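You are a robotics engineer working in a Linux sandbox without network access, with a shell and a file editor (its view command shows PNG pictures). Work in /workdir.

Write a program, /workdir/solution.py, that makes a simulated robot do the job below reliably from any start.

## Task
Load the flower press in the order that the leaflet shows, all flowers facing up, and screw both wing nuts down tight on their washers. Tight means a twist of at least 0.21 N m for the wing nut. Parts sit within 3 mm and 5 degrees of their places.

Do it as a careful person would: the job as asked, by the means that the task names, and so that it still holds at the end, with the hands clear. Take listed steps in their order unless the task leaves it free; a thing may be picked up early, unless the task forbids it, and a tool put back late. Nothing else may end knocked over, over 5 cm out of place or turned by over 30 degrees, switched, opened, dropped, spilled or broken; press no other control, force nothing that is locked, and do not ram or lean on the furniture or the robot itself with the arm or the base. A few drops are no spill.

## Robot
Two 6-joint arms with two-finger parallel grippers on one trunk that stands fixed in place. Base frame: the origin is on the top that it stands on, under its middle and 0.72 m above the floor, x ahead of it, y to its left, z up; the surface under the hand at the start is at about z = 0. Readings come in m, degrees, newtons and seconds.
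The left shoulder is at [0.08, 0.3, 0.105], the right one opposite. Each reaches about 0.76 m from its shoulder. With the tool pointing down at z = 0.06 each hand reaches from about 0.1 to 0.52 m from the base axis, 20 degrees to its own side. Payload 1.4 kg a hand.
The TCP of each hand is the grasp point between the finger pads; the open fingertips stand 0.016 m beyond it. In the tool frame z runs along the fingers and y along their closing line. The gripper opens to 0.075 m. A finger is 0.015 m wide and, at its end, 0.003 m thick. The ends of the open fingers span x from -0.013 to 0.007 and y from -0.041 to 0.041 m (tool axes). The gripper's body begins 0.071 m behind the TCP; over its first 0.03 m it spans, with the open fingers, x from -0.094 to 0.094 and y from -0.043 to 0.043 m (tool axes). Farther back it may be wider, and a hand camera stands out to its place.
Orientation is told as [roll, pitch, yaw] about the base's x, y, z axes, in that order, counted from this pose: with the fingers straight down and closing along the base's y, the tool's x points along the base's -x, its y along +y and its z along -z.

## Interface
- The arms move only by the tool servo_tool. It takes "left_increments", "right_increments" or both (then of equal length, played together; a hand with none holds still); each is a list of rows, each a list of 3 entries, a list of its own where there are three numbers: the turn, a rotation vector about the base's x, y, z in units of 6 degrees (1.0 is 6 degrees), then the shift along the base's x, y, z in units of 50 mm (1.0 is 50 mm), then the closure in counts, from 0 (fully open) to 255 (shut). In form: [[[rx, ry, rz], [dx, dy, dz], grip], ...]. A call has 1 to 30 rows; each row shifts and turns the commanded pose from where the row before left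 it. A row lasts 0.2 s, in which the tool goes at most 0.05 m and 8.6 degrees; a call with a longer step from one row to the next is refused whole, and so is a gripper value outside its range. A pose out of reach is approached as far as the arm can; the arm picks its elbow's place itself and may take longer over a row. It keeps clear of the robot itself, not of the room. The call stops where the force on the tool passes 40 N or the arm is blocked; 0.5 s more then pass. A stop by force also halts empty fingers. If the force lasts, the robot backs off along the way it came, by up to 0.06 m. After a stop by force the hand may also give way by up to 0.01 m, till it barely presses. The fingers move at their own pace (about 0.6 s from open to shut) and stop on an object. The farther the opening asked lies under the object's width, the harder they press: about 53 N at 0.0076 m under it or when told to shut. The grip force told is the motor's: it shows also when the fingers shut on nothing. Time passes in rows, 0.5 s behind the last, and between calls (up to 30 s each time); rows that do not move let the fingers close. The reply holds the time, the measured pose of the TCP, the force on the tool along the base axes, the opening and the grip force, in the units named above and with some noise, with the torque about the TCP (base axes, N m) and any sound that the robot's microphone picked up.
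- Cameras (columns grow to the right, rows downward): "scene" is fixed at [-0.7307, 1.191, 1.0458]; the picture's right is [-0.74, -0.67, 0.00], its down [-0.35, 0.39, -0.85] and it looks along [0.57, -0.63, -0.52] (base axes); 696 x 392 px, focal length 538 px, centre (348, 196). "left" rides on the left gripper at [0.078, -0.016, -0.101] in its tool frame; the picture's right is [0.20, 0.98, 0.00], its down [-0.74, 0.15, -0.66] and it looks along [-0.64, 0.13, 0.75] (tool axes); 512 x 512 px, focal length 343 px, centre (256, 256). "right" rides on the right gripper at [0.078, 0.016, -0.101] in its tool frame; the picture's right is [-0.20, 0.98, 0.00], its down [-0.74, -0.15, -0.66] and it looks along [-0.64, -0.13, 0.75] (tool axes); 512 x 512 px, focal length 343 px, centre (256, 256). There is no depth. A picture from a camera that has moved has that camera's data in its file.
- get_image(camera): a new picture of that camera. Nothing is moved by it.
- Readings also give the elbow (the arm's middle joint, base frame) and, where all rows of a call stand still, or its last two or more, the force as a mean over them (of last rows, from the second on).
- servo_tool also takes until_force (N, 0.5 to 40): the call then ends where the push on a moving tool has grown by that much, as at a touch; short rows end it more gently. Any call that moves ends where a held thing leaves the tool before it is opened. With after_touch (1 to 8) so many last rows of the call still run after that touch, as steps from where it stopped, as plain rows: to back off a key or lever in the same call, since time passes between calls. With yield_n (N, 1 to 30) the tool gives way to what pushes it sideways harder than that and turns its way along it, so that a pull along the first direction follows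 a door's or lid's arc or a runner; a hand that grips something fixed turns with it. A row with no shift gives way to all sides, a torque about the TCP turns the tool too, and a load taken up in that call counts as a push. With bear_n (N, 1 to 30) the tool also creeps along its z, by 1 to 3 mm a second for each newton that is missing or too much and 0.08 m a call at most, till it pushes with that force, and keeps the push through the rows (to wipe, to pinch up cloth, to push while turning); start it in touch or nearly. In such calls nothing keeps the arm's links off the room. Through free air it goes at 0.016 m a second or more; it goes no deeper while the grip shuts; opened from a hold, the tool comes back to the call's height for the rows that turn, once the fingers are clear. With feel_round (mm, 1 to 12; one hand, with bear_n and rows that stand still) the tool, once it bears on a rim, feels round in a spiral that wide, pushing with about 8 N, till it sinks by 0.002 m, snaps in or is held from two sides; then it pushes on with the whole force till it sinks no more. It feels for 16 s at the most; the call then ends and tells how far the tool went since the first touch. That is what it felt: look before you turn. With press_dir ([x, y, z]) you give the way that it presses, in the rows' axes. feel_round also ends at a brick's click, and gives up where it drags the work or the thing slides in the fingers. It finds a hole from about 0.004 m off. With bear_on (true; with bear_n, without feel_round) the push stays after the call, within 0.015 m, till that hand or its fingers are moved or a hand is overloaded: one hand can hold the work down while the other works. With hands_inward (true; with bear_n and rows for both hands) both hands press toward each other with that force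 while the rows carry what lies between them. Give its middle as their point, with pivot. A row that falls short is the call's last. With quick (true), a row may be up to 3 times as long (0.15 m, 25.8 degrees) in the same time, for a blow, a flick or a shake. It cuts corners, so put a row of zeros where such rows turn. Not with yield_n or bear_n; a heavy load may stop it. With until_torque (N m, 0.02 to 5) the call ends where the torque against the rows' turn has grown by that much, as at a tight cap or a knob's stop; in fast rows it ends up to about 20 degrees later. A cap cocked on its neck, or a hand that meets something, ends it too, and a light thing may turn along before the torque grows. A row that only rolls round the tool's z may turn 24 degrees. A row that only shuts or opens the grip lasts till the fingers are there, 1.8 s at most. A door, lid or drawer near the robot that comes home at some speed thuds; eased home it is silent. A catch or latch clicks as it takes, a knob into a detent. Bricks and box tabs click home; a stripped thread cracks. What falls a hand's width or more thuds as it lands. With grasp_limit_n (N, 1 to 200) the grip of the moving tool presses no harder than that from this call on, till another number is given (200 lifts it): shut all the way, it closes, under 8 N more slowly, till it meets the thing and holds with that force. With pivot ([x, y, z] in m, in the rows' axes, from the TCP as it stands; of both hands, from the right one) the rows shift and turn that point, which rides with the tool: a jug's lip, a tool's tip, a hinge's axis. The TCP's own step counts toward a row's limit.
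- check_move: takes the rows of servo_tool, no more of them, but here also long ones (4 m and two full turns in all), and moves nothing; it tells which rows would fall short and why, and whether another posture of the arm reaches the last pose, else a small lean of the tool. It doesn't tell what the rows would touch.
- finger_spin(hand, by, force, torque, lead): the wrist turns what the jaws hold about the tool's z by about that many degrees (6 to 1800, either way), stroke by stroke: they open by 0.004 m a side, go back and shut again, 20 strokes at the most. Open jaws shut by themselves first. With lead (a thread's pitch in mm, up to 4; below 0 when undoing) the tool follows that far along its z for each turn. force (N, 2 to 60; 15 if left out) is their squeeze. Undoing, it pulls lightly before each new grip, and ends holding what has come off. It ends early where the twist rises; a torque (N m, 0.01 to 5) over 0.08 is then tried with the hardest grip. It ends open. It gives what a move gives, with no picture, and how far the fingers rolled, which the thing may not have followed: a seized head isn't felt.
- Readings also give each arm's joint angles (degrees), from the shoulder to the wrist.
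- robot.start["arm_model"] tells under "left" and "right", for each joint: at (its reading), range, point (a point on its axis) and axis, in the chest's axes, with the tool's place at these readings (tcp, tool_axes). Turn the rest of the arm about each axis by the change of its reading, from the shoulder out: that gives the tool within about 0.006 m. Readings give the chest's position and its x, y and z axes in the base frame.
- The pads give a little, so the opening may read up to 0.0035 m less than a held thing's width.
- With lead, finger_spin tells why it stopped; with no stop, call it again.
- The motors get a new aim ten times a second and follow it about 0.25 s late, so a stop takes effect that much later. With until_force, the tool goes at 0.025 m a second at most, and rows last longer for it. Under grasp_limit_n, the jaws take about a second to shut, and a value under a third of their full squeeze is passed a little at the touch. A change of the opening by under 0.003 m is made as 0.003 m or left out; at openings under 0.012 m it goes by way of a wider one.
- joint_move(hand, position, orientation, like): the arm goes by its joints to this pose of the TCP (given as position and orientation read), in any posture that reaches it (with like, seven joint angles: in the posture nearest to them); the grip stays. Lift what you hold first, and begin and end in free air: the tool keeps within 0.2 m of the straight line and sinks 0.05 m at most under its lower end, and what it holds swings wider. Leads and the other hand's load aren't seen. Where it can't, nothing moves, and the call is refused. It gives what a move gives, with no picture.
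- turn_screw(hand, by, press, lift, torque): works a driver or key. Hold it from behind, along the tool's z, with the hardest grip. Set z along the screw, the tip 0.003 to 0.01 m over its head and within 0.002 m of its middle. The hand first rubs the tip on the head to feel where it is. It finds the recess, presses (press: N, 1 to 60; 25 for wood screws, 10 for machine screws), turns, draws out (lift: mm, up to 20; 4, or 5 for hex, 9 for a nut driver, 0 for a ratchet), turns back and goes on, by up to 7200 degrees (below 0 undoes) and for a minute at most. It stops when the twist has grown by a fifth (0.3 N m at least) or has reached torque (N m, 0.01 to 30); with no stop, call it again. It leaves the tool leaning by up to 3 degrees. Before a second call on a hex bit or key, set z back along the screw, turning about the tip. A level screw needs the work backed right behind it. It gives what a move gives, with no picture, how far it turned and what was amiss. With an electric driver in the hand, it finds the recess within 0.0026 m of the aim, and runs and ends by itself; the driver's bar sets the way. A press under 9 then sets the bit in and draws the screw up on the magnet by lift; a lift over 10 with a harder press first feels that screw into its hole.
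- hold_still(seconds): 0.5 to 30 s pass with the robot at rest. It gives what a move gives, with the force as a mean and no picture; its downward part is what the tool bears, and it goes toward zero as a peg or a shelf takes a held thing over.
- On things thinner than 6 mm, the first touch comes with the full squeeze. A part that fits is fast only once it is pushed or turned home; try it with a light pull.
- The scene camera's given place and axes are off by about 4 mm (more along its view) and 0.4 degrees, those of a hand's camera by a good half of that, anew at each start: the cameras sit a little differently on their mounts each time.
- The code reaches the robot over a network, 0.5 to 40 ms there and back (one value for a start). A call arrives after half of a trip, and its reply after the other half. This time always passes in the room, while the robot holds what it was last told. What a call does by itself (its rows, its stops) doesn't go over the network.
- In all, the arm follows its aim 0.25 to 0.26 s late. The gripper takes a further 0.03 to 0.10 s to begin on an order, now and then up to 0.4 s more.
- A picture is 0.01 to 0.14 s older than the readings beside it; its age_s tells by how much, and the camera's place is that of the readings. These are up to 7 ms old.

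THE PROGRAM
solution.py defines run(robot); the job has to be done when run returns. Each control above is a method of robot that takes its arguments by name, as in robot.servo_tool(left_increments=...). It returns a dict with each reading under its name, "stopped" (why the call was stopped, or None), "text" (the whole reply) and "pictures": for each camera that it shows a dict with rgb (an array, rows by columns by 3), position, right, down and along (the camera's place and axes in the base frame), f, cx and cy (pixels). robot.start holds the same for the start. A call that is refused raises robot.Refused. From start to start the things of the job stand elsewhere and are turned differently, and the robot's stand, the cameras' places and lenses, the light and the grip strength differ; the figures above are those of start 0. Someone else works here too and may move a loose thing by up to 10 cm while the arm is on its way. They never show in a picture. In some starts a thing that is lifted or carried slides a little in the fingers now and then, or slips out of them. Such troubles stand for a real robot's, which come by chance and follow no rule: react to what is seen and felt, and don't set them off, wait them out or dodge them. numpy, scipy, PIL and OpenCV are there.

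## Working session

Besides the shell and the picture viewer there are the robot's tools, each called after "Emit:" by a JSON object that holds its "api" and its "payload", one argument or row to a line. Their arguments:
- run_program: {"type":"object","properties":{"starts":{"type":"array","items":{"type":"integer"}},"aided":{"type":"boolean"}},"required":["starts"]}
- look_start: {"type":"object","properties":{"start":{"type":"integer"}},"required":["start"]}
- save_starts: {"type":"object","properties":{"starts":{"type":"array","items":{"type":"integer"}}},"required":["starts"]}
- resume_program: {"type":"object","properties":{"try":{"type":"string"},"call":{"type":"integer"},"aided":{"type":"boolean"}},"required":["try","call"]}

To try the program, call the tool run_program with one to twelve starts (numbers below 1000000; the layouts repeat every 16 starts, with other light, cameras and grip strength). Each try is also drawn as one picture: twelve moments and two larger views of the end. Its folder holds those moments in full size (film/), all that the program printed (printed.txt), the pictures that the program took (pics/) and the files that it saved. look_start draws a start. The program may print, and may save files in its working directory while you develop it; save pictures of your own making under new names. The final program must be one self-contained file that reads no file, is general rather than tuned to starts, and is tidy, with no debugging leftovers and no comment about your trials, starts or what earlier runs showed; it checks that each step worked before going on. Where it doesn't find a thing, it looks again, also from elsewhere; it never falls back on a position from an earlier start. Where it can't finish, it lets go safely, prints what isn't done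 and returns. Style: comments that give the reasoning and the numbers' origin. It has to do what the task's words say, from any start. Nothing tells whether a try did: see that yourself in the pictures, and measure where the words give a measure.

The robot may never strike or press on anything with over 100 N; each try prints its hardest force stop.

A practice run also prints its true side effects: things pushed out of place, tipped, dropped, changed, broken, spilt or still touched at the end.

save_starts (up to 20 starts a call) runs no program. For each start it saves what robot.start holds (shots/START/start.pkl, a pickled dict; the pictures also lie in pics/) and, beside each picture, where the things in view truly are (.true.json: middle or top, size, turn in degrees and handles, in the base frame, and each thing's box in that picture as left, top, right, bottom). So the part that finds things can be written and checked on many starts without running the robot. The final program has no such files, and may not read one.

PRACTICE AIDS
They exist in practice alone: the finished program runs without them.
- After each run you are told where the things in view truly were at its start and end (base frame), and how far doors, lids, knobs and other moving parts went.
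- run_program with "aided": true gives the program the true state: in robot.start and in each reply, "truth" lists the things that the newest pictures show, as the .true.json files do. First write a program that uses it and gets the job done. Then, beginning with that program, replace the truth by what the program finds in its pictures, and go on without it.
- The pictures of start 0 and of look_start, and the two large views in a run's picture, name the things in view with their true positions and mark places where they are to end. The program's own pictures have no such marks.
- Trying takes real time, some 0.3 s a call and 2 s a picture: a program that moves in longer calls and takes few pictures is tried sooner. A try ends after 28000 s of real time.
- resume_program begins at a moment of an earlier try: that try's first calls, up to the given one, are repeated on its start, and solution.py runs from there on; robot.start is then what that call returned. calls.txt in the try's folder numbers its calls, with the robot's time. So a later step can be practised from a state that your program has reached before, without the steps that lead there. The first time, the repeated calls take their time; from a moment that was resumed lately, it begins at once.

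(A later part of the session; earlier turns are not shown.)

```bash
cd /workdir/dev; cat p3_shape.py p5s_find.py
```

```text
# ---------------------------------------------------------------------------
# Shapes, and fitting their outlines to the edges in pictures
# ---------------------------------------------------------------------------

def ring(radius, z, x=0.0, count=24):
    angles = np.linspace(0, 2 * np.pi, count, endpoint=False)
    return np.c_[x + radius * np.cos(angles), radius * np.sin(angles), np.full(count, z)]


class Shape:
    """A thing in its own frame: convex pieces, given by their corners; the rims of its holes; and faces
    whose borders show as edges, each with the number of its piece. Rims and faces run anticlockwise
    when seen from the side on which they show."""

    def __init__(self, pieces, rims=(), faces=(), plain=False):
        self.pieces, self.details = list(pieces), [(None, rim) for rim in rims] + list(faces)
        self.plain = plain           # whether its colour stays the same from the edge inward

    def hulls(self, view, pose):
        """Each piece's silhouette, as a loop of its corners."""
        loops = []
        for piece in self.pieces:
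            points = carry(pose, piece)
            order = cv2.convexHull(view.project(points).astype(np.float32), returnPoints=False)
            loops.append(points[order[:, 0]])
        return loops

    def mask(self, view, pose):
        out = np.zeros(view.rgb.shape[:2], np.uint8)
        for loop in self.hulls(view, pose):
            cv2.fillConvexPoly(out, np.clip(view.project(loop), -4000, 4000).round().astype(np.int32), 1)
        return out > 0

    def outline(self, view, pose, spacing=3.0):
        """Points on the visible outline, their pixels, and the normals there, away from the thing."""
        loops, owners = self.hulls(view, pose), list(range(len(self.pieces)))
        for owner, loop in self.details:
            loop = carry(pose, loop)
            if angle_between(np.cross(loop[1] - loop[0], loop[2] - loop[1]), view.eye - loop[0]) < 78:
                loops.append(loop)
                owners.append(owner)
        corners = [view.project(loop) for loop in loops]
        sides = [np.roll(loop, -1, 0) - loop for loop in corners]
        outward = [unit(side[:, ::-1] * [1, -1]) for side in sides]
        found = []
        for k, (loop, owner) in enumerate(zip(loops, owners)):
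            ends = np.r_[0, np.cumsum(np.minimum(np.linalg.norm(sides[k], axis=1), 900))]
            gap = spacing / 2.5 if owner is None else spacing
            stations = np.arange(gap / 2, ends[-1], gap)
            side = np.searchsorted(ends, stations) - 1
            share = ((stations - ends[side]) / (ends[side + 1] - ends[side]))[:, None]
            points = loop[side] * (1 - share) + loop[(side + 1) % len(loop)] * share
            pixels = view.project(points)
            keep = np.ones(len(points), bool)
            for other in range(len(self.pieces)):
                if owner not in (None, other):
                    keep &= (pixels @ outward[other].T - (corners[other] * outward[other]).sum(1)).max(1) > 0.5
            found.append(np.c_[points, pixels, outward[k][side]][keep])
        found = np.vstack(found)
        return found[:, :3], found[:, 3:5], found[:, 5:]


def nearest_edges(view, pixels, normals, reach, plain):
    """Along each normal, the offset to the likeliest edge within reach pixels, and its weight."""
    steps = np.arange(-reach - 3, reach + 1.6, 0.5)
    line = pixels[:, None] + steps[:, None] * normals[:, None]
    beside = normals[:, None, ::-1] * [0.8, -0.8]
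    profile = sum(sample(view.rgb, line + k * beside) for k in (-1, 0, 1)) / 3
    slope = np.nan_to_num(np.linalg.norm(profile[:, 5:-1] - profile[:, 3:-3], axis=2))
    steps, before, peak, after = steps[5:-3], slope[:, :-2], slope[:, 1:-1], slope[:, 2:]
    strength = peak / (peak + 20) * ((peak >= before) & (peak > after) & (peak > 5))
    if plain:
        deep = np.log(sample(view.smooth, pixels - (reach + 4) * normals) + 20)
        strength = strength * np.nan_to_num(
            1 / (1 + (np.linalg.norm(np.log(profile[:, 1:-7] + 20) - deep[:, None], axis=2) / 0.3) ** 2))
    row, best = np.arange(len(pixels)), (strength * np.exp(-0.5 * (steps / reach) ** 2)).argmax(1)
    before, peak, after = before[row, best], peak[row, best], after[row, best]
    offsets = steps[best] + 0.25 * (after - before) / np.maximum(2 * peak - before - after, 1e-3)
    # The pictures' gamma makes the brighter side of an edge look wider, by up to 0.4 px.
    inner, outer = (np.nan_to_num(profile[row, best + k].sum(1)) + 30 for k in (2, 8))
    return offsets - 0.6 * (inner - outer) / (inner + outer), strength[row, best]


class Fit:
    """A shape's pose fitted to its outline in some pictures, starting from a guess. The guess
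    counts as a measurement too: spread tells how good it is (degrees about axes, then metres along them)."""

    def __init__(self, shape, guess, views, spread, reaches=(6, 4, 2.5, 1.5), ignore=None, axes=np.eye(3)):
        axes = np.kron(np.eye(2), axes)
        sigma = np.maximum(np.r_[np.radians(spread[:3]), spread[3:]], 1e-6)
        prior = axes @ np.diag(sigma ** -2.0) @ axes.T
        pose = guess
        for reach in reaches:
            jac, offsets, weights = np.zeros((0, 6)), np.zeros(0), np.zeros(0)
            for view in views:
                points, pixels, normals = shape.outline(view, pose)
                keep = view.shows(pixels) if ignore is None else ~ignore(points, pixels, view)
                found = nearest_edges(view, pixels[keep], normals[keep], reach, shape.plain)
                jac = np.vstack([jac, view.pixel_jacobian(points[keep], normals[keep], pose[:3, 3])])
                offsets, weights = np.r_[offsets, found[0]], np.r_[weights, found[1]]
            step = np.zeros(6)
            for scale in (2.0, 1.0, 0.7, 0.6):
                trust = weights * tukey(offsets - jac @ step, scale * reach)
                self.information = jac.T @ (jac * trust[:, None])
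                step = np.linalg.solve(self.information + prior,
                                       jac.T @ (trust * offsets) + prior @ twist_between(pose, guess))
            pose = twisted(step, pose[:3, 3]) @ pose
        self.pose, self.count = pose, len(offsets)
        # The share of the outline that lies on an edge: about 0.15 by chance, 0.5 to 0.8 when right.
        self.support = (weights * tukey(offsets - jac @ step, 1.5)).sum() / max(self.count, 1)


def best_fit(shape, guesses, views, spread, reaches, enough=1.0, **options):
    """The best of the fits from several guesses; the first one with enough support will do."""
    best = None
    for guess in guesses:
        fit = Fit(shape, guess, views, spread, reaches, **options)
        best = fit if best is None or fit.support > best.support else best
        if best.support > enough:
            break
    return best


def rounded_outline(half_width, radius, z, inset=0.0):
    arc = np.array([[np.cos(a), np.sin(a)] for a in np.radians([0, 30, 60, 90])]) * (radius - inset)
    corner = arc + [HALF_LENGTH - radius, half_width - radius]
    return np.array([[sx * x, sy * y, z] for sx in (-1, 1) for sy in (-1, 1) for x, y in corner])


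# The flat parts: origin in the middle of the top face, x along them. A pad's or a blotter's top
# face stands out from its darker sides. The lid's does not, so its whole silhouette is used.
SHEET = Shape([np.array([[x, y, 0] for x in (-HALF_LENGTH, HALF_LENGTH) for y in (-0.027, 0.027)])],
              [ring(HOLE_RADIUS, 0, x) for x in (-HOLE_SPAN, HOLE_SPAN)], plain=True)
BOARD = Shape([np.vstack([rounded_outline(0.028, 4 * MM, z * MM, inset * MM)
                          for z, inset in ((0, 0.8), (-0.8, 0), (-9.2, 0), (-10, 0.8))])],
              [ring(HOLE_RADIUS, -0.8 * MM, x) for x in (-HOLE_SPAN, HOLE_SPAN)])


# A finger in cross sections, in mm in the tool's frame: z, its back edge's x, its front edge's x,
# its inner face (from the half opening) and its outer face. Measured with the other hand's camera.
FINGER = np.array([[16, -3.7, 5.5, 0, 2.3], [14.5, -5.7, 7.5, 0, 2.4], [5, -14.1, 7.5, 0, 4.1],
                   [-20, -36, 7.5, 0.5, 12], [-35, -52, 7.5, 1.5, 21], [-43, -65, 7.5, 2, 27],
                   [-50, -94, 7.5, 2, 27], [-62, -94, 7.5, 2, 27]]) * MM
TIP, TIP_MIDDLE = FINGER[0, 0], FINGER[0, 1:3].mean()   # z and x of the fingertips' ends


def finger_shape(opening, cuts=None):
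    """Both fingers, each as a stack of convex slices between the given cross sections."""
    cuts = cuts or [(k, k + 1) for k in range(len(FINGER) - 1)]
    return Shape([np.array([[x, side * (opening / 2 + y), z] for z, *section in FINGER[first:last + 1]
                            for x in section[:2] for y in section[2:]])
                  for side in (-1, 1) for first, last in cuts])


def hand_points(*openings):
    """Points all over the fingers, at each of these openings, and on the gripper's body and camera."""
    depths = np.r_[FINGER[:, 0], np.arange(0.012, -0.06, -0.004)]
    sections = np.array([np.interp(-depths, -FINGER[:, 0], FINGER[:, k]) for k in range(5)]).T
    fingers = [[x, side * (opening / 2 + y), z] for z, back, front, *faces in sections
               for x in np.linspace(back, front, 2 + int((front - back) / 0.008))
               for y in faces for side in (-1, 1) for opening in openings]
    body = [[x, y, z] for z, front in ((-0.071, 0.094), (-0.104, 0.110))
            for x in np.linspace(-0.094, front, 26) for y in np.linspace(-0.043, 0.043, 12)]
    return np.array(fingers + body)


def block(x, y, half_x, half_y, top):
    return np.array([[x + sx * half_x, y + sy * half_y, top] for sx in (-1, 1) for sy in (-1, 1)])


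class Relief:
    """A map of the heights of some convex things, for planning where the hand fits."""
    CELL, SIZE = MM, 1500

    def __init__(self, things):
        self.heights = np.zeros((self.SIZE, self.SIZE), np.float32)
        for points in sorted(things, key=lambda points: points[:, 2].max()):
            cv2.fillConvexPoly(self.heights, cv2.convexHull(self.cells(points)), float(points[:, 2].max()))
        self.widened = cv2.dilate(self.heights, np.ones((5, 5), np.uint8))

    def cells(self, points):
        return np.clip(np.round(points[..., :2] / self.CELL) + self.SIZE // 2, 0, self.SIZE - 1).astype(np.int32)

    def under(self, points):
        cells = self.cells(points)
        return self.heights[cells[..., 1], cells[..., 0]].astype(float)

    def met(self, view, pixel, above):
        """Where the ray through a pixel first comes within above of a level surface."""
        spots = view.on_plane(np.tile(pixel, (150, 1)), np.linspace(BOLT_TOP, 0, 150)[:, None] + above)
        lower = spots[:, 2] - above - self.under(spots)
        floor = self.under(spots[np.argmax((lower < 0.01 * MM) & (lower > -2 * MM))])
        return view.on_plane(pixel, floor + above)

    def clearance(self, tool, hand):
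        """How far the hand could sink. It keeps 2 mm from things sideways, and above them from 0.3 mm
        at the fingertips to 5 mm at the body."""
        points = carry(tool, hand)
        cells = self.cells(points)
        margins = 0.3 * MM + 0.06 * np.maximum(TIP - 5 * MM - hand[:, 2], 0)
        return (points[:, 2] - margins - self.widened[cells[:, 1], cells[:, 0]]).min()


# The wing nut: origin in the middle of its seating face, z along its bore, x along its wings.
WING = np.array([[5.6, 1.8], [8.4, 1.7], [14.4, 6.8], [16.3, 12.1], [15.3, 15.7], [12.1, 16.8], [8.8, 14.9],
                 [5.4, 8.8]]) * MM
WING_TIP, HUB_RADIUS, HUB_HEIGHT = WING[3], 7 * MM, 8 * MM
WING_FACES = [(piece, np.array([[side * x, y * 1.3 * MM, z] for x, z in WING])[::-side * y])
              for piece, side in ((1, -1), (2, 1)) for y in (-1, 1)]
NUT = Shape([np.vstack([ring(HUB_RADIUS, 0), ring(5.4 * MM, HUB_HEIGHT)])]
            + [np.vstack([face for owner, face in WING_FACES if owner == piece]) for piece in (1, 2)],
            [ring(3 * MM, 0)[::-1], ring(3 * MM, HUB_HEIGHT)], WING_FACES)
WASHER_THICKNESS = 1.6 * MM
WASHER = Shape([ring(9.05 * MM, 0, count=32)], [ring(3.45 * MM, 0)])   # its top face
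BOLT_TOP, BASE_TOP = 0.059, 0.018


def bolts_shape(foot, sides=(-1, 1)):
    """The bolts from the height foot up, in the press's frame (x along it, z = 0 on the table)."""
    cuts = ((2.9 * MM, foot), (2.9 * MM, BOLT_TOP - 1.5 * MM), (2.0 * MM, BOLT_TOP))
    return Shape([np.vstack([ring(*cut, side * HOLE_SPAN) for cut in cuts]) for side in sides],
                 [ring(2.05 * MM, BOLT_TOP, side * HOLE_SPAN) for side in sides])


# ---------------------------------------------------------------------------
# Finding the parts anywhere in a picture
# ---------------------------------------------------------------------------

class TopView:
    """What a picture shows of a level plane, seen from straight above. Rows go along x."""

    def __init__(self, view, height, cell, reach=0.36):
        self.cell = cell
        middle = view.on_plane([256, 170], height)[:2]
        middle = view.eye[:2] + (middle - view.eye[:2]) / max(1, np.linalg.norm(middle - view.eye[:2]) / 0.15)
        steps = np.arange(-reach, reach, cell)
        self.spots = np.stack(np.broadcast_arrays(middle[0] + steps[:, None], middle[1] + steps, height), -1)
        pixels = view.project(self.spots)
        self.seen = view.shows(pixels) & (np.linalg.norm(self.spots - view.eye, axis=-1) < 0.42)
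        rows, cols = (np.flatnonzero(self.seen.any(axis)) for axis in (1, 0))
        box = np.s_[rows.min(initial=len(steps) - 2):rows.max(initial=1) + 1,
                    cols.min(initial=len(steps) - 2):cols.max(initial=1) + 1]
        self.spots, self.seen = self.spots[box], self.seen[box]
        self.level = np.log(np.nan_to_num(sample(view.smooth, pixels[box])) + 20)
        self.slopes = np.stack([cv2.Sobel(self.level, -1, *order) / 8 for order in ((0, 1), (1, 0))], -1)

    def edges(self, normal):
        """From 0 to 1: how clearly there is an edge across this direction."""
        across = np.linalg.norm(self.slopes @ normal, axis=-1)
        along = np.linalg.norm(self.slopes @ [-normal[1], normal[0]], axis=-1)
        excess = np.maximum(across - 2 * along, 0)
        return (excess / (excess + 0.06) * grown(self.seen, -1)).astype(np.float32)

    def mean(self, values, points):
        """For each cell, the mean of values at these offsets from it; less where few of them are seen."""
        cells = np.round(np.asarray(points)[:, :2] / self.cell).astype(int)
        size = np.abs(cells).max()
        kernel = np.zeros((2 * size + 1,) * 2, np.float32)
        np.add.at(kernel, tuple((cells + size).T), 1)
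        total, count = (cv2.filter2D(layer.astype(np.float32), -1, kernel, borderType=cv2.BORDER_CONSTANT)
                        for layer in (values, self.seen))
        return np.maximum(total, 0) / (count + 0.2 * len(cells))

    def peaks(self, score, least, apart):
        """The cells of the best scores, best first."""
        top = cv2.dilate(score, np.ones((2 * int(apart / self.cell) + 1,) * 2, np.uint8))
        return sorted(zip(*np.nonzero((score >= top) & (score > least))), key=lambda cell: -score[cell])


# The print on the blotters and the lid, in cells of 2 mm: three bunches, each of a large blossom and two small ones.
PRINTED = np.stack(np.broadcast_arrays(np.arange(-68, 69, 2)[:, None], np.arange(-22, 23, 2), 0), -1) * MM
BLOSSOMS = np.any([np.linalg.norm(PRINTED / MM - [bunch + x, y, 0], axis=-1) < radius for bunch in (-44.5, 0, 44.5)
                   for x, y, radius in ((0, 11.5, 8.3), (-12.7, 0, 6), (12.7, 0, 6))], 0)


def print_on(view, pose):
    """Which strip lies at pose, or None if none clearly does, and its pose with the blossoms toward +y.
    Only fine detail is judged, so the light's colour and the hand's soft shadows drop out."""
    pixels = view.project(carry(pose, PRINTED))
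    shown = view.shows(pixels)
    if shown.mean() < 0.25:
        return None, pose

    def detail(layers, cells):
        weight, *totals = (cv2.GaussianBlur(np.float32(layer * shown), (0, 0), cells, borderType=cv2.BORDER_CONSTANT)
                           for layer in (1, *layers))
        return (layers - np.array(totals) / (weight + 1e-6))[:, shown]

    levels = np.moveaxis(np.log(np.nan_to_num(sample(view.smooth, pixels)) + 5), 2, 0)
    seen = detail(levels, 3)
    likeness = unit(detail(np.array([BLOSSOMS, BLOSSOMS[::-1, ::-1]]), 3)) @ -seen.T / np.linalg.norm(seen)
    way = np.linalg.norm(likeness, axis=1).argmax()
    if np.linalg.norm(likeness[way]) > 0.28:   # this correlation stays under 0.2 on a pad, and is 0.4 to 0.8 on a print
        name = max(BLOTTERS, key=lambda name: BLOTTERS[name] @ likeness[way])
        return "lid" if likeness[way].sum() < 0 else name, pose @ turn(EZ, 180 * way)
    # A pad is smooth: it has up to 0.047 of this, the grain of the base 0.08, a print that is out of place 0.1.
    return "pad" if np.percentile(np.linalg.norm(detail(levels, 1.5), axis=0), 90) < 0.063 else None, pose


def levels_on(view, pose, points):
    """The logarithms of the colours at those points of a part that are in view."""
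    pixels = view.project(carry(pose, points))
    return np.log(sample(view.smooth, pixels[view.shows(pixels)]) + 20)


def holes_show(view, pose):
    """Whether a strip's holes are in view where they belong. Its long edges alone would fit anywhere along it."""
    holes = [[levels_on(view, pose, ring(radius * MM, 0, x, count)) for radius, count in ((1.5, 6), (7, 12))]
             for x in (-HOLE_SPAN, HOLE_SPAN)]
    return min(((np.median(around, 0) - np.median(inside, 0)).max() for inside, around in holes
                if len(inside) + len(around) > 15), default=0) > 0.25


def even_margin(view, pose):
    """Whether a strip has one tint all along its edges, as it does unless something covers it."""
    margin = levels_on(view, pose, [[x, y, 0] for x in np.arange(-0.095, 0.096, 0.01) for y in (-0.024, 0.024)])
    tints = margin - margin.mean(1, keepdims=True)
    return len(margin) > 14 and np.percentile(np.linalg.norm(tints - np.median(tints, 0), axis=1), 80) < 0.22


def is_strip(name, view, fit):
    """Whether a fit is of the strip of this name. A hard shadow may mar a pad's face; then its outline must be good."""
    seen = print_on(view, fit.pose)[0]
    return holes_show(view, fit.pose) and (seen == name or seen is None and name == "pad" and fit.support > 0.55)


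def find_strips(view, relief, height):
    """The strips in a picture: rectangles of their size with at least one end in view."""
    top = TopView(view, height, 2 * MM)
    sides = [[[x, y, 0] for x in np.arange(-0.095, 0.096, 0.005)] for y in (-0.0275, 0.0275)]
    ends = [[x, y, 0] for x in (-0.1, 0.1) for y in np.arange(-0.024, 0.025, 0.003)]
    widen = np.ones((3, 3), np.uint8)   # the strip may lie 10 mm above or below the plane
    score, yaws = np.zeros(top.seen.shape, np.float32), np.zeros(top.seen.shape)
    for yaw in range(-90, 90, 3):
        way = turn(EZ, yaw)
        along, across = (cv2.dilate(top.edges(way[:2, axis]), widen) for axis in (0, 1))
        joint = np.cbrt(np.prod([top.mean(edges, carry(way, points))
                                 for points, edges in ((sides[0], across), (sides[1], across), (ends, along))], 0))
        yaws[joint > score], score = yaw, np.maximum(score, joint)
    found = []
    for cell in top.peaks(score, 0.4, 0.02)[:8]:
        guess = shift(top.spots[cell]) @ turn(EZ, yaws[cell])
        if any(strip.is_at(guess) for strip in found):
            continue
        rough = Fit(SHEET, guess, [view], (3, 3, 3, 4 * MM, 4 * MM, 8 * MM), (10, 8, 6, 4, 2.5, 1.5))
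        name, pose = print_on(view, rough.pose)
        if name:
            strip = Strip(name)
            # From afar its height shows poorly: most likely it lies level on what is under it.
            fit = Fit(strip.shape, pose, [view], strip.spread, strip.reaches)
            level = strip.resting(shift(pose[:3, 3]) @ turn(EZ, heading(pose[:3, 0])), relief)
            level[:3, 3] = view.on_plane(view.project(pose[:3, 3]), level[2, 3])
            level = Fit(strip.shape, level, [view], (0.2, 0.2, 3, 4 * MM, 4 * MM, 0.2 * MM), strip.reaches)
            fit = level if level.support > fit.support - 0.08 else fit
            afloat = fit.pose[2, 3] - strip.resting(fit.pose, relief)[2, 3] > 0.012
            if fit.support > 0.45 and not afloat and holes_show(view, fit.pose) and even_margin(view, fit.pose):
                found.append(strip.seen(fit, view))
    return found


def find_washers(view, relief, height):
    """The washers in a picture: round edges of their size, with a grey face and a hole in the middle."""
    top = TopView(view, height, MM, 0.3)
    edges = {angle: cv2.dilate(top.edges(turn(EZ, angle)[:2, 0]), np.ones((2, 2), np.uint8))
             for angle in range(0, 180, 15)}
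    # Lying lower or higher than the plane, it looks smaller or larger in it.
    score = np.max([np.mean([top.mean(edge, carry(turn(EZ, angle), [[radius, 0, 0], [-radius, 0, 0]]))
                             for angle, edge in edges.items()], 0) for radius in (8 * MM, 9 * MM, 10.5 * MM)], 0)
    found = []
    for cell in top.peaks(score, 0.3, 0.01)[:8]:
        washer, pixel = Washer(), view.project(top.spots[cell])
        guess = shift(relief.met(view, pixel, washer.thickness))
        fit = Fit(washer.shape, guess, [view], washer.spread, washer.reaches)
        pixels = view.project(carry(fit.pose, ring(6.2 * MM, 0)))
        face = np.median(np.log(sample(view.smooth, pixels) + 20), 0)
        if fit.support > 0.5 and view.shows(pixels).all() and np.ptp(face) < 0.3:
            found.append(washer.seen(fit, view))
    return found


class Brass(TopView):
    """Where a picture shows brass, from 0 to 1. The nuts are the only small things that are yellower than
    what surrounds them. The lid's white blossoms are first painted over, or its wood would count as yellow."""

    def __init__(self, view, height):
        super().__init__(view, height, MM, 0.3)
        _, green, blue = np.moveaxis(self.level, 2, 0)
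        disc = cv2.getStructuringElement(cv2.MORPH_ELLIPSE, (23, 23))
        yellow = np.float32(green - 1.25 * blue)
        ground = cv2.morphologyEx(np.where(self.seen, yellow, -9), cv2.MORPH_CLOSE, disc)
        ground = cv2.morphologyEx(np.where(self.seen, ground, 9), cv2.MORPH_OPEN, disc)
        self.amount = np.clip((yellow - ground - 0.15) / 0.2, 0, 1) * self.seen * (green - blue > 0.15)
        self.view, self.height = view, height

    def around(self, spot):
        """The 71 by 71 cells about a spot."""
        row, col = (spot[:2] - self.spots[0, 0, :2]) / self.cell
        return cv2.getRectSubPix(self.amount, (71, 71), (col, row))

    def silhouette(self, pose, spot, size):
        """The cells about a spot that a nut at this pose would cover."""
        out = np.zeros((size, size), np.float32)
        for loop in NUT.hulls(self.view, pose):
            cells = (self.view.on_plane(self.view.project(loop), self.height) - spot)[:, 1::-1] / self.cell
            cv2.fillConvexPoly(out, np.round(cells + size // 2).astype(np.int32), 1)
        return out

    def share(self, pose):
        """How much of a nut's silhouette is brass."""
        spot = self.view.on_plane(self.view.project(carry(pose, HUB_HEIGHT * EZ)), self.height)
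        return np.average(self.around(spot), weights=self.silhouette(pose, spot, 71) + 1e-9)


def find_nuts(view, relief, height, views=None, around=None):
    """The wing nuts in a picture, or those around one spot, each fitted to all of views."""
    brass = Brass(view, height)
    score = cv2.GaussianBlur(brass.amount, (0, 0), 7)
    if around is not None:
        score *= np.linalg.norm(brass.spots - around, axis=-1) < 0.025
    found = []
    for cell in brass.peaks(score, 0.18, 0.012)[:6]:
        nut, spot = Nut(), brass.spots[cell]
        middle, near, matches = relief.met(view, view.project(spot), 7 * MM), brass.around(spot), []
        for tilt in (0,) + Nut.TILTS:
            for yaw in range(0, 360 if tilt else 180, 15):
                pose = nut.resting(shift(middle) @ turn(EZ, yaw) @ turn(EX, tilt) @ shift(0, 0, -HUB_HEIGHT), relief)
                shadow = brass.silhouette(pose, spot, 49)
                overlap = 2 * cv2.matchTemplate(near, shadow, cv2.TM_CCORR) / (shadow.sum() + near.sum())
                step = np.array(np.unravel_index(overlap.argmax(), overlap.shape)) - len(overlap) // 2
                scale = (view.eye[2] - middle[2]) / (view.eye[2] - height)
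                matches.append((overlap.max(), shift(step * MM * scale, 0) @ pose))
        matches.sort(key=lambda match: -match[0])
        if matches[0][0] > (0.5 if around is None else 0.3):
            fit = best_fit(NUT, [pose for _, pose in matches[:8 if around is None else 20]], views or [view],
                           nut.ROUGH, nut.reaches)
            # Where edges are many, a wrong fit can have this much support, but then it does not cover brass.
            if fit.support > (0.36 if around is None else 0.3) and brass.share(fit.pose) > 0.4:
                found.append(nut.seen(fit, view))
    return found
```

```bash
cd /workdir/dev; sed -n '/def look_at/,/def note/p' p6_job.py; cat dbg.py; cat ed.py; cat rp.sh; cp -r /workdir/dev /workdir/dev_bak_2200
```

```text
    def look_at(self, spot, unlike=(), height=CARRY_HEIGHT + 5 * MM):
        """A picture of a spot from as near as may be, not from the side of the pictures in unlike."""
        relief = self.relief()
        for arm in self.nearest(spot):
            options = []
            for yaw in range(-180, 180, 30):
                # The spot shows above the fingers or, if need be, off to one side or between them.
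                for right, down, cost in ((0, -0.42, 0), (-0.37, -0.4, 70), (0.37, -0.4, 70), (0, -0.12, 110)):
                    tool = tool_pose((0, 0, height), yaw, 10)
                    camera = tool @ arm.camera
                    ray = camera[:3, :3] @ [right, down, 1]
                    tool = shift((spot - camera[:3, 3] - ray * (spot[2] - camera[2, 3]) / ray[2])) @ tool
                    if arm.distance(tool[:3, 3]) > FOLDED_REACH and all(
                            angle_between(ray * [1, 1, 0], (spot - view.eye) * [1, 1, 0]) > 55 for view in unlike):
                        options.append((cost + abs(wrap(yaw - tool_yaw(arm.pose))) / 2, tool))
            for _, tool in sorted(options, key=lambda option: option[0]):
                if self.can_go(arm, tool, OPEN_HAND, relief):
                    arm.aim_opening(MAX_OPENING)
                    arm.travel(tool)
                    return arm.look()
        return None

    def on_press(self, part):
        """Whether a sighting is of something that has been fitted, or of the press's own base.
        A loose strip can hang on one bolt by a hole. It can't hang on both, or be pierced elsewhere."""
        if not isinstance(part, Strip):
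            return any(other.name == part.name and other.is_at(part.pose) for other in self.fitted)
        normal, holes = part.pose[:3, 2], 0
        for side in (-1, 1):
            height = (part.pose[:3, 3] - self.bolt(side)) @ normal / normal[2]
            x, y, _ = np.abs(carry(inverse(part.pose), self.bolt(side) + height * EZ))
            if height < BOLT_TOP - 6 * MM and x < HALF_LENGTH and y < part.width / 2:
                holes += 1 if np.hypot(x - HOLE_SPAN, y) < 6 * MM else 2
        return holes > 1

    def note(self, view, name, heights):
import pickle,sys
np.set_printoptions(linewidth=200,suppress=True,precision=2)
def show(t): return np.r_[np.degrees(t[:3]),t[3:]*1e3]
def sp(T): return show(twist_between(np.eye(4),T))
DBG=open('debug.txt','w')
def debug(*a): print('[%d #%d]'%(len(LOG)-1,SPY[0].n),*a,file=DBG,flush=True)
SPY=[]
class Spy:
    def __init__(s,robot): s.r=robot; s.start=robot.start; s.Refused=robot.Refused; s.f=open('replies.txt','w'); s.n=0; s.truth=None; SPY.append(s)
    def __getattr__(s,name):
        fn=getattr(s.r,name)
        def call(**k):
            r=fn(**k); s.n+=1
            if r.get('truth'): s.truth=r['truth']
            a={x:(np.round(np.sum([np.r_[np.array(w[0])*6,np.array(w[1])*50] for w in y],0),2).tolist(),len(y),y[-1][2]) if x.endswith('increments') else y for x,y in k.items()}
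            other='right_' if 'left' in str(k) else 'left_'
            s.f.write('#%d %s %s\n   stopped=%r %s\n'%(s.n,name,a,r.get('stopped'),' | '.join(l for l in r['text'].split('\n') if not l.startswith((other,'chest')) and 'elbow:' not in l) if name!='get_image' else '')); s.f.flush()
            return r
        return call
REAL_LOOK=Arm.look
LOG=[]; LOGF=open('log.pkl','wb')
def look(a,afresh=False,tag=''):
    v=REAL_LOOK(a,afresh); tag=tag or sys._getframe(1).f_code.co_name; v.fixed=v.surprise is not None; v.n=len(LOG)
    if afresh or not v.fixed or np.abs(show(v.surprise)).max()>2.5: debug('look',len(LOG),a.hand[0],tag,show(v.surprise) if v.fixed else 'UNFIXED')
    d=dict(tag=tag,hand=a.hand,rgb=cv2.imencode('.png',v.rgb.astype(np.uint8))[1],fixed=v.fixed,f=v.f,centre=v.centre,pose=v.pose,tool=v.tool,opening=a.opening,truth=getattr(a.robot,'truth',None)); pickle.dump(d,LOGF); LOGF.flush(); LOG.append(0); return v
Arm.look=look
def spy(a,target,dist,yaw,pitch,pixel=(256,110)):
    T=tool_pose((0,0,0),yaw,pitch); C=T@a.camera
    ray=unit(C[:3,:3]@np.r_[(np.array(pixel)-256)/343,1])
    return shift(np.array(target)-dist*ray-C[:3,3])@T
def things(robot,name):
    t=robot.truth; t=t['things'] if isinstance(t,dict) else t
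    return [x for x in t if name in x['name'] and x['centre'][2]>-.02]
def flat(o,depth=0):
    """objects -> plain data"""
    if isinstance(o,(Arm,)): return ('Arm',o.hand)
    return o
def checkpoint(job,name):
    """Saves the job's state; resume at call SPY[0].n."""
    import io
    class P(pickle.Pickler):
        def persistent_id(s,o):
            if isinstance(o,Spy): return 'robot'
            if isinstance(o,type) and globals().get(o.__name__) is o: return 'c:'+o.__name__
            for k in('SHEET','BOARD','NUT','WASHER'):
                if o is globals()[k]: return 'c:'+k
    def plain(o):
        return o
    for a in job.arms: a.reply={k:v for k,v in a.reply.items() if k!='pictures'}; a.tip_views=[None]*len(a.tip_views)
    with open('ck_%s.pkl'%name,'wb') as f: P(f,protocol=2).dump((SPY[0].n,job))
    debug('checkpoint',name,SPY[0].n)
def restore(robot,path):
    class U(pickle.Unpickler):
        def persistent_load(s,k): return robot if k=='robot' else globals()[k[2:]]
    n,job=U(open(path,'rb')).load(); robot.n=n
    return job
REAL_PLAY=Arm.play_rows; MOVF=open('moves.pkl','wb')
def play_rows(a,aims,**o):
    before=(a.aim,a.told,a.joints)
    try: return REAL_PLAY(a,aims,**o)
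    finally:
        pickle.dump(dict(n=SPY[0].n,hand=a.hand,before=before,aims=aims[-4:],count=len(aims),told=a.told,joints=a.joints,options=o,force=a.force,torque=a.torque,stopped=a.reply['stopped'],load=a.load.name if a.load else None,by=sys._getframe(2).f_code.co_name+'/'+sys._getframe(3).f_code.co_name,t=a.reply['time_s']),MOVF); MOVF.flush()
Arm.play_rows=play_rows
def restore_any(robot,name):
    import glob
    for p in sorted(glob.glob('/workdir/runs/*/ck_%s.pkl'%name),reverse=True):
        try: job=restore(robot,p)
        except Exception as e: continue
        a=job.active
        if np.abs(np.array(a.reply[a.hand+'_position'])-robot.start[a.hand+'_position']).max()<.0004 and abs(a.reply['time_s']-robot.start['time_s'])<3:
            debug('restored',p); fresh=Job.__new__(Job)
            for k,v in dict(stray=None).items():
                if not hasattr(job,k): setattr(job,k,v)
            for a in job.arms: a.kin.limits[2,0]=np.radians(32)
            return job
    raise SystemExit('no checkpoint')
def sub(f,a,b):
    s=open(f).read(); assert s.count(a)==1,(f,a[:60],s.count(a)); open(f,'w').write(s.replace(a,b))
def span(f,a,z,b):
    """replace from the start of a up to the start of z"""
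    s=open(f).read(); assert s.count(a)==1,(f,a[:60],s.count(a)); i=s.index(a); j=s.index(z,i+len(a)) if z else len(s); open(f,'w').write(s[:i]+b+s[j:])
#!/bin/bash
# rp.sh run from to
awk -v a=$2 -v b=$3 '/^#/{n=substr($1,2)+0} n>=a&&n<=b' /workdir/runs/$1/replies.txt | sed -E "s/(left|right)_//g; s/\| wrist_torque[^|]*//; s/\| (left|right) joints allow.*//; s/stopped=None //; s/servo_tool \{'increments': //; s/gripper_width/w/; s/finger_force/ff/; s/position/p/; s/orientation/o/; s/joint angles/j/; s/time_s/t/" | paste - - | sed 's/\t */ /' | cut -c1-${4:-300}
```

```bash
cd /workdir; cat runs/033_start121/printed.txt | head -30; grep -n "note yellow\|RECOVER\|DONE\|move to\|grip " runs/033_start121/debug.txt | cut -c1-170 | head -60
```

```text
Trying again: the yellow lies where neither hand gets at it.
Trying again: the yellow lies where neither hand gets at it.
Trying again: the yellow lies where neither hand gets at it.
Trying again: the yellow lies where neither hand gets at it.
Trying again: the yellow lies where neither hand gets at it.
Trying again: the yellow lies where neither hand gets at it.
Not finished: laying the yellow has failed 6 times.
Still to be fitted: 2 x pad, 1 x yellow, 1 x purple, 1 x lid, 2 x washer, 2 x wing nut
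14:[7 #25] note yellow [  -0.31    0.01   -0.26   -0.52 -309.07   17.16] 0.75 431 0 False
16:[7 #25] note yellow [   0.08   -0.08    0.03   -0.43 -308.96   17.23] 0.8 687 1 False
22:[7 #25] note yellow [   0.18   -0.15   -0.03   -0.29 -309.01   17.38] 0.85 939 1 False
23:[7 #25] note yellow [  -0.3    -0.07    0.12   -0.37 -308.77   17.19] 0.77 541 1 False
57:[16 #54] grip left pad True 15 0 [-19.45 145.18  28.12] 41
67:[22 #80] DONE laying the pad 117.9
68:[22 #81] grip left pink True 28 0 [ -40.89 -226.87   27.29] 12
78:[28 #105] DONE laying the pink 144.8
79:[28 #106] grip left pad True 15 0 [-19.74 227.13  28.08] 36
89:[34 #128] DONE laying the pad 168.1
90:[34 #130] grip right yellow True 15 0 [ -20.27 -309.04   28.19] 32
91:[34 #131] grip left purple True 15 0 [ -19.97 -145.29   31.64] 23
92:[34 #132] move to [  0.   0.   0.   0. 145.  18.]
98:[38 #151] grip right yellow True 15 0 [ -20.27 -309.04   28.19] 32
99:[38 #151] RECOVER the yellow lies where neither hand gets at it
101:[40 #157] note yellow [  -0.31   -0.03   -0.04   -0.21 -308.73   17.39] 0.76 942 0 False
102:[40 #158] grip right yellow True 15 0 [ -20.19 -308.66   28.24] 32
103:[40 #158] RECOVER the yellow lies where neither hand gets at it
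105:[42 #165] note yellow [  -0.4    -0.07   -0.05   -0.28 -308.71   17.5 ] 0.77 946 0 False
107:[42 #166] grip right yellow True 15 0 [ -20.26 -308.62   28.34] 32
108:[42 #166] RECOVER the yellow lies where neither hand gets at it
110:[44 #173] note yellow [  -0.41   -0.05   -0.07   -0.27 -308.66   17.48] 0.76 909 0 False
111:[44 #174] grip right yellow True 15 0 [ -20.25 -308.56   28.32] 32
112:[44 #174] RECOVER the yellow lies where neither hand gets at it
114:[46 #181] note yellow [  -0.33   -0.07   -0.02   -0.28 -308.76   17.41] 0.76 917 0 False
116:[46 #182] grip right yellow True 15 0 [ -20.26 -308.69   28.25] 32
117:[46 #182] RECOVER the yellow lies where neither hand gets at it
119:[48 #189] note yellow [  -0.41   -0.05   -0.08   -0.27 -308.66   17.47] 0.76 906 0 False
120:[48 #190] grip right yellow True 15 0 [ -20.24 -308.55   28.32] 32
121:[48 #190] RECOVER the yellow lies where neither hand gets at it
```

```bash
cd /workdir; sed -n 1,100p runs/033_start121/debug.txt | grep -v "look\|tips" | cut -c1-150 | grep -n "note\|grip \|move to\|hover\|down" | head -60; cat dev/off.py; cat /tmp/c.py | head -40
```

```text
1:[7 #25] note purple [   0.02   -0.02    0.04   -0.2  -145.02   17.12] 0.86 695 0 False
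2:[7 #25] note pink [  -0.11   -0.2    -0.07   -0.52 -226.93   17.28] 0.81 740 0 False
3:[7 #25] note purple [   0.05   -0.11   -0.02   -0.25 -145.03   17.11] 0.84 643 1 False
4:[7 #25] note yellow [  -0.31    0.01   -0.26   -0.52 -309.07   17.16] 0.75 431 0 False
5:[7 #25] note lid [  -0.04   -0.03   -0.36    0.83 -390.31   25.02] 0.69 205 0 False
6:[7 #25] note yellow [   0.08   -0.08    0.03   -0.43 -308.96   17.23] 0.8 687 1 False
7:[7 #25] note pink [   0.9     0.12    0.16   -1.29 -227.78   18.65] 0.72 413 1 False
8:[7 #25] note lid [   0.     -0.07   -0.11   -0.18 -390.21   24.99] 0.58 335 1 False
9:[7 #25] note purple [   0.12   -0.04    0.18    0.24 -144.76   17.03] 0.81 247 1 False
10:[7 #25] note purple [   0.1    -0.09    0.04   -0.25 -145.14   17.07] 0.78 444 1 False
11:[7 #25] note pink [   1.55   -0.02    0.08   -0.29 -227.27   17.  ] 0.74 551 1 False
12:[7 #25] note yellow [   0.18   -0.15   -0.03   -0.29 -309.01   17.38] 0.85 939 1 False
13:[7 #25] note yellow [  -0.3    -0.07    0.12   -0.37 -308.77   17.19] 0.77 541 1 False
14:[7 #25] note pink [  -0.24    0.      0.07   -0.89 -226.74   17.34] 0.77 627 1 False
15:[7 #25] note lid [   0.02   -0.08    0.08   -0.05 -389.9    25.04] 0.7 288 1 False
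16:[7 #25] note purple [   0.09   -0.05   -0.05    0.01 -145.16   17.19] 0.75 1145 1 False
17:[7 #25] note purple [   0.31    0.01    0.02    0.01 -145.23   17.26] 0.83 1165 1 False
18:[14 #47] note pad [ -0.05  -0.02  -0.09  -0.35 144.97  19.08] 0.78 692 0 False
19:[14 #47] note pad [  0.2   -0.01   0.09  -0.29 309.23  19.1 ] 0.75 431 0 False
20:[14 #47] note pad [  0.09  -0.     0.03  -0.28 227.15  19.15] 0.76 667 0 False
21:[14 #47] note pad [ -0.08  -0.    -0.01  -0.26 145.17  19.11] 0.76 530 1 False
22:[14 #47] note pad [  0.03   0.01   0.14   0.02 391.15  19.  ] 0.66 181 0 False
23:[14 #47] note pad [ -0.17   0.05  -0.07  -0.29 226.91  19.09] 0.76 462 1 False
24:[14 #47] note pad [ -0.04  -0.01  -0.02  -0.27 309.    19.13] 0.75 599 1 False
25:[14 #47] note pad [  0.04   0.    -0.02  -0.27 390.99  19.07] 0.69 454 1 False
26:[14 #47] note pad [ -0.1   -0.01  -0.15  -0.02 144.97  19.02] 0.75 221 1 False
27:[14 #47] note pad [ -0.19  -0.12   0.09  -0.32 309.43  19.43] 0.77 802 1 False
28:[14 #47] note pad [ -0.19  -0.02   0.03  -0.3  227.28  19.11] 0.76 581 1 False
29:[14 #47] note pad [ -0.1   -0.06   0.04  -0.29 145.38  19.06] 0.76 420 1 False
30:[14 #47] note pad [  0.01  -0.04  -0.08   0.01 145.15  19.21] 0.78 1212 1 False
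31:[14 #47] note pad [ -0.17  -0.01   0.01   0.03 145.24  19.25] 0.81 1073 1 False
36:[16 #54] grip left pad True 15 0 [-19.45 145.18  28.12] 41
37:[17 #57] hover pad [  0.21  -0.03  -0.    -0.25 145.    19.09] 0.72 [ 0.2   0.02  0.08 -0.26 -0.15 -0.13] [-0.24  0.03 -0.02 -1.67 -0.46 -0.05] [-0.8 
38:[18 #59] down pad [  0.14  -0.06   0.03  -0.19 144.99  19.01] 0.7 [-0.07 -0.03  0.04  0.06 -0.01 -0.08] [-0.05 -0.12  0.17 -0.24  0.57  0.21] [-0.2 -0
47:[22 #81] grip left pink True 28 0 [ -40.89 -226.87   27.29] 12
48:[23 #84] hover pink [   0.16   -0.12    0.15   -1.7  -226.75   17.17] 0.65 [ 0.27  0.08  0.22 -1.18  0.18 -0.11] [ 0.2   0.11  0.61  0.87  1.4  -0.46]
49:[24 #86] down pink [   0.05   -0.13    0.05   -2.26 -226.91   17.24] 0.63 [-0.11 -0.01 -0.1  -0.56 -0.15  0.07] [ 0.06  0.09  0.18  1.14  0.57 -0.05] 
58:[28 #106] grip left pad True 15 0 [-19.74 227.13  28.08] 36
59:[29 #109] hover pad [  0.46  -0.2    0.    -0.39 227.33  19.36] 0.71 [ 0.37 -0.2  -0.03 -0.11  0.18  0.2 ] [ 0.01  0.09  0.07 -0.47 -0.73  0.32] [0.1 
60:[30 #111] down pad [  0.29  -0.41   0.09  -0.06 226.92  19.01] 0.7 [-0.16 -0.21  0.08  0.33 -0.41 -0.35] [-0.03  0.22  0.2  -0.23 -0.99 -0.55] [0.1 0.
69:[34 #130] grip right yellow True 15 0 [ -20.27 -309.04   28.19] 32
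70:[34 #131] grip left purple True 15 0 [ -19.97 -145.29   31.64] 23
71:[34 #132] move to [  0.   0.   0.   0. 145.  18.]
72:[35 #135] hover purple [   0.26   -0.11   -0.02   -0.23 -145.12   17.13] 0.77 [-0.06 -0.12 -0.04 -0.24  0.1  -0.12] [ 0.27  0.34 -0.03 -0.36  2.79 -0.
73:[36 #138] down purple [  -0.1    -0.06   -0.04   -0.24 -145.05   17.09] 0.77 [-0.36  0.05 -0.02 -0.    0.07 -0.04] [-0.03  0.18 -0.05  1.12 -0.31  0.1
77:[38 #151] grip right yellow True 15 0 [ -20.27 -309.04   28.19] 32
import sys,pickle,glob,json
import numpy as np
exec(''.join(open(p).read() for p in sorted(glob.glob('/workdir/dev/p[0-9]*_*.py'))))
np.set_printoptions(linewidth=200,suppress=True,precision=2)
class Fake:
    def __init__(s,n): s.start=pickle.load(open(f'/workdir/shots/{n}/start.pkl','rb'))
def arms(n=0,mat=None):
    r=Fake(n); mat=shift(.275,.05,0) if mat is None else mat
    return Arm(r,'left',mat),Arm(r,'right',mat)
def load(run):
    f=open(glob.glob(f'/workdir/runs/{run}/log.pkl' if '_' in run else f'/workdir/runs/{run}*/log.pkl')[0],'rb'); out=[]
    try:
        while 1: out.append(pickle.load(f))
    except (EOFError,pickle.UnpicklingError): pass
    return out[0] if isinstance(out[0],list) else out
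def pic(d): return d['rgb'] if d['rgb'].ndim==3 else cv2.imdecode(d['rgb'],1)
def views(run,idx=None):
    out=[]; log=load(run)
    for d in (log if idx is None else [log[k] for k in idx]):
        v=View(dict(rgb=pic(d),f=d['f'],cx=d['centre'][0]+.5,cy=d['centre'][1]+.5,right=EX,down=EY,along=EZ,position=np.zeros(3)))
        v.pose,v.tool,v.d=d['pose'],d['tool'],d; v.clear&=~grown(finger_shape(d['opening']).mask(v,v.tool),3); v.clear[385:]=False; out.append(v)
    return out

def draw(v,items,scale=2,box=None):
    im=cv2.resize(v.rgb.astype(np.uint8)[...,::-1].copy(),None,fx=scale,fy=scale,interpolation=cv2.INTER_CUBIC)
    for shape,pose in items:
        _,px,n=shape.outline(v,pose)
        for p,m,ok in zip(px,n,v.shows(px)):
            q=(p+.5)*scale-.5; cv2.circle(im,tuple(np.round(q*16).astype(int).tolist()),12,(0,255,0) if ok else (0,0,255),-1,cv2.LINE_AA,4)
    if box is not None: x0,y0,x1,y1=(np.array(box)*scale).astype(int); im=im[max(y0,0):y1,max(x0,0):x1]
    return im
def sheet(ims,cols):
    h=max(i.shape[0] for i in ims); w=max(i.shape[1] for i in ims); rows=(len(ims)+cols-1)//cols
    S=np.zeros((rows*h,cols*w,3),np.uint8)
    for k,im in enumerate(ims): S[k//cols*h:k//cols*h+im.shape[0],k%cols*w:k%cols*w+im.shape[1]]=im
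    cv2.imwrite('/tmp/s.png',S)
def show(t): return np.r_[np.degrees(t[:3]),t[3:]*1e3]
def sp(T): return show(twist_between(np.eye(4),T))
def debug(*a): print('     ',*a)
def loadall(p):
    f=open(p,'rb'); out=[]
    try:
        while 1: out.append(pickle.load(f))
    except (EOFError,pickle.UnpicklingError): pass
    return out
def scatter(pts,xr,yr,size=(250,220)):
    im=np.full((size[1],size[0],3),255,np.uint8); f=lambda x,y:(int((x-xr[0])/(xr[1]-xr[0])*size[0]),int((yr[1]-y)/(yr[1]-yr[0])*size[1]))
    cv2.line(im,f(xr[0],0),f(xr[1],0),(180,)*3); cv2.line(im,f(0,yr[0]),f(0,yr[1]),(180,)*3)
    for y in(-.5,.5): cv2.line(im,f(xr[0],y),f(xr[1],y),(230,)*3)
    for x,y,c in pts: cv2.circle(im,f(x,y),2,cv2.cvtColor(np.uint8([[[c*47%180,255,200]]]),cv2.COLOR_HSV2BGR)[0,0].tolist(),-1)
    cv2.rectangle(im,(0,0),(size[0]-1,size[1]-1),(0,0,0)); return im
def job_from(path,robot=None):
    class U(pickle.Unpickler):
        def persistent_load(s,k): return robot if k=='robot' else globals()[k[2:]]
        def find_class(s,m,n): return globals()[n] if n in globals() and m not in('numpy','builtins') and not m.startswith('numpy') else super().find_class(m,n)
    return U(open(path,'rb')).load()[1]
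def mk(d):
    v=View(dict(rgb=pic(d),f=d['f'],cx=d['centre'][0]+.5,cy=d['centre'][1]+.5,right=EX,down=EY,along=EZ,position=np.zeros(3)))
    v.pose,v.tool,v.d=d['pose'],d['tool'],d; v.clear&=~grown(finger_shape(d['opening']).mask(v,v.tool),3); v.clear[385:]=False; return v
exec(open('/workdir/dev/off.py').read())
job=job_from('/workdir/runs/032_start114/ck_nut.pkl')
nut=Nut(); nut.pose=twisted(np.r_[np.radians([115.59,-26.53,-18.88]),-.19182,-.03404,.0089]); job.loose=[nut]
print(sp(inverse(job.main.to_mat)))
for a in job.arms: print(a.hand, show(a.faults[FOOT]), carry(a.to_mat@twisted(a.faults[FOOT],a.kin.points[0]),np.zeros(3))*1e3, carry(a.to_mat,np.zeros(3))*1e3)
relief=job.relief(without=nut)
for a in job.arms:
  for g in nut.grips():
    t=g.tool(relief)
    if t is None: continue
    way=a.way_up(t)[::-1]+[t]
    passed=[between(p,q,s) for p,q in zip(way,way[1:]) for s in (0,.25,.5,.75,1)]
    print(a.hand,g.exact,g.pitch,round(tool_yaw(t)),round(a.room(t)),round(min(relief.clearance(p,g.hand) for p in passed)*1e3,1),round(min(a.room(p) for p in way)))
print()
for g in nut.grips():
    pose=nut.pose
    point, closing = carry(pose, g.point), pose[:3, :3] @ g.closing
    if not g.exact: closing = unit(closing * [1, 1, 0])
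    down = unit(closing[2] * closing - EZ)
    tool = (frame(np.c_[np.cross(closing, down), closing, down], point) @ turn(EY, -g.pitch) @ shift(0, 0, g.depths[0] - TIP))
    pts=carry(tool,g.hand); cells=relief.cells(pts); c=pts[:,2]-(0.3*MM+0.06*np.maximum(TIP-5*MM-g.hand[:,2],0))-relief.widened[cells[:,1],cells[:,0]]
    k=c.argmin()
    if abs(g.pitch)>20: print(g.exact,g.pitch,round(tool_yaw(tool)),round(c[k]*1e3,1),g.hand[k]*1e3,pts[k]*1e3)
```

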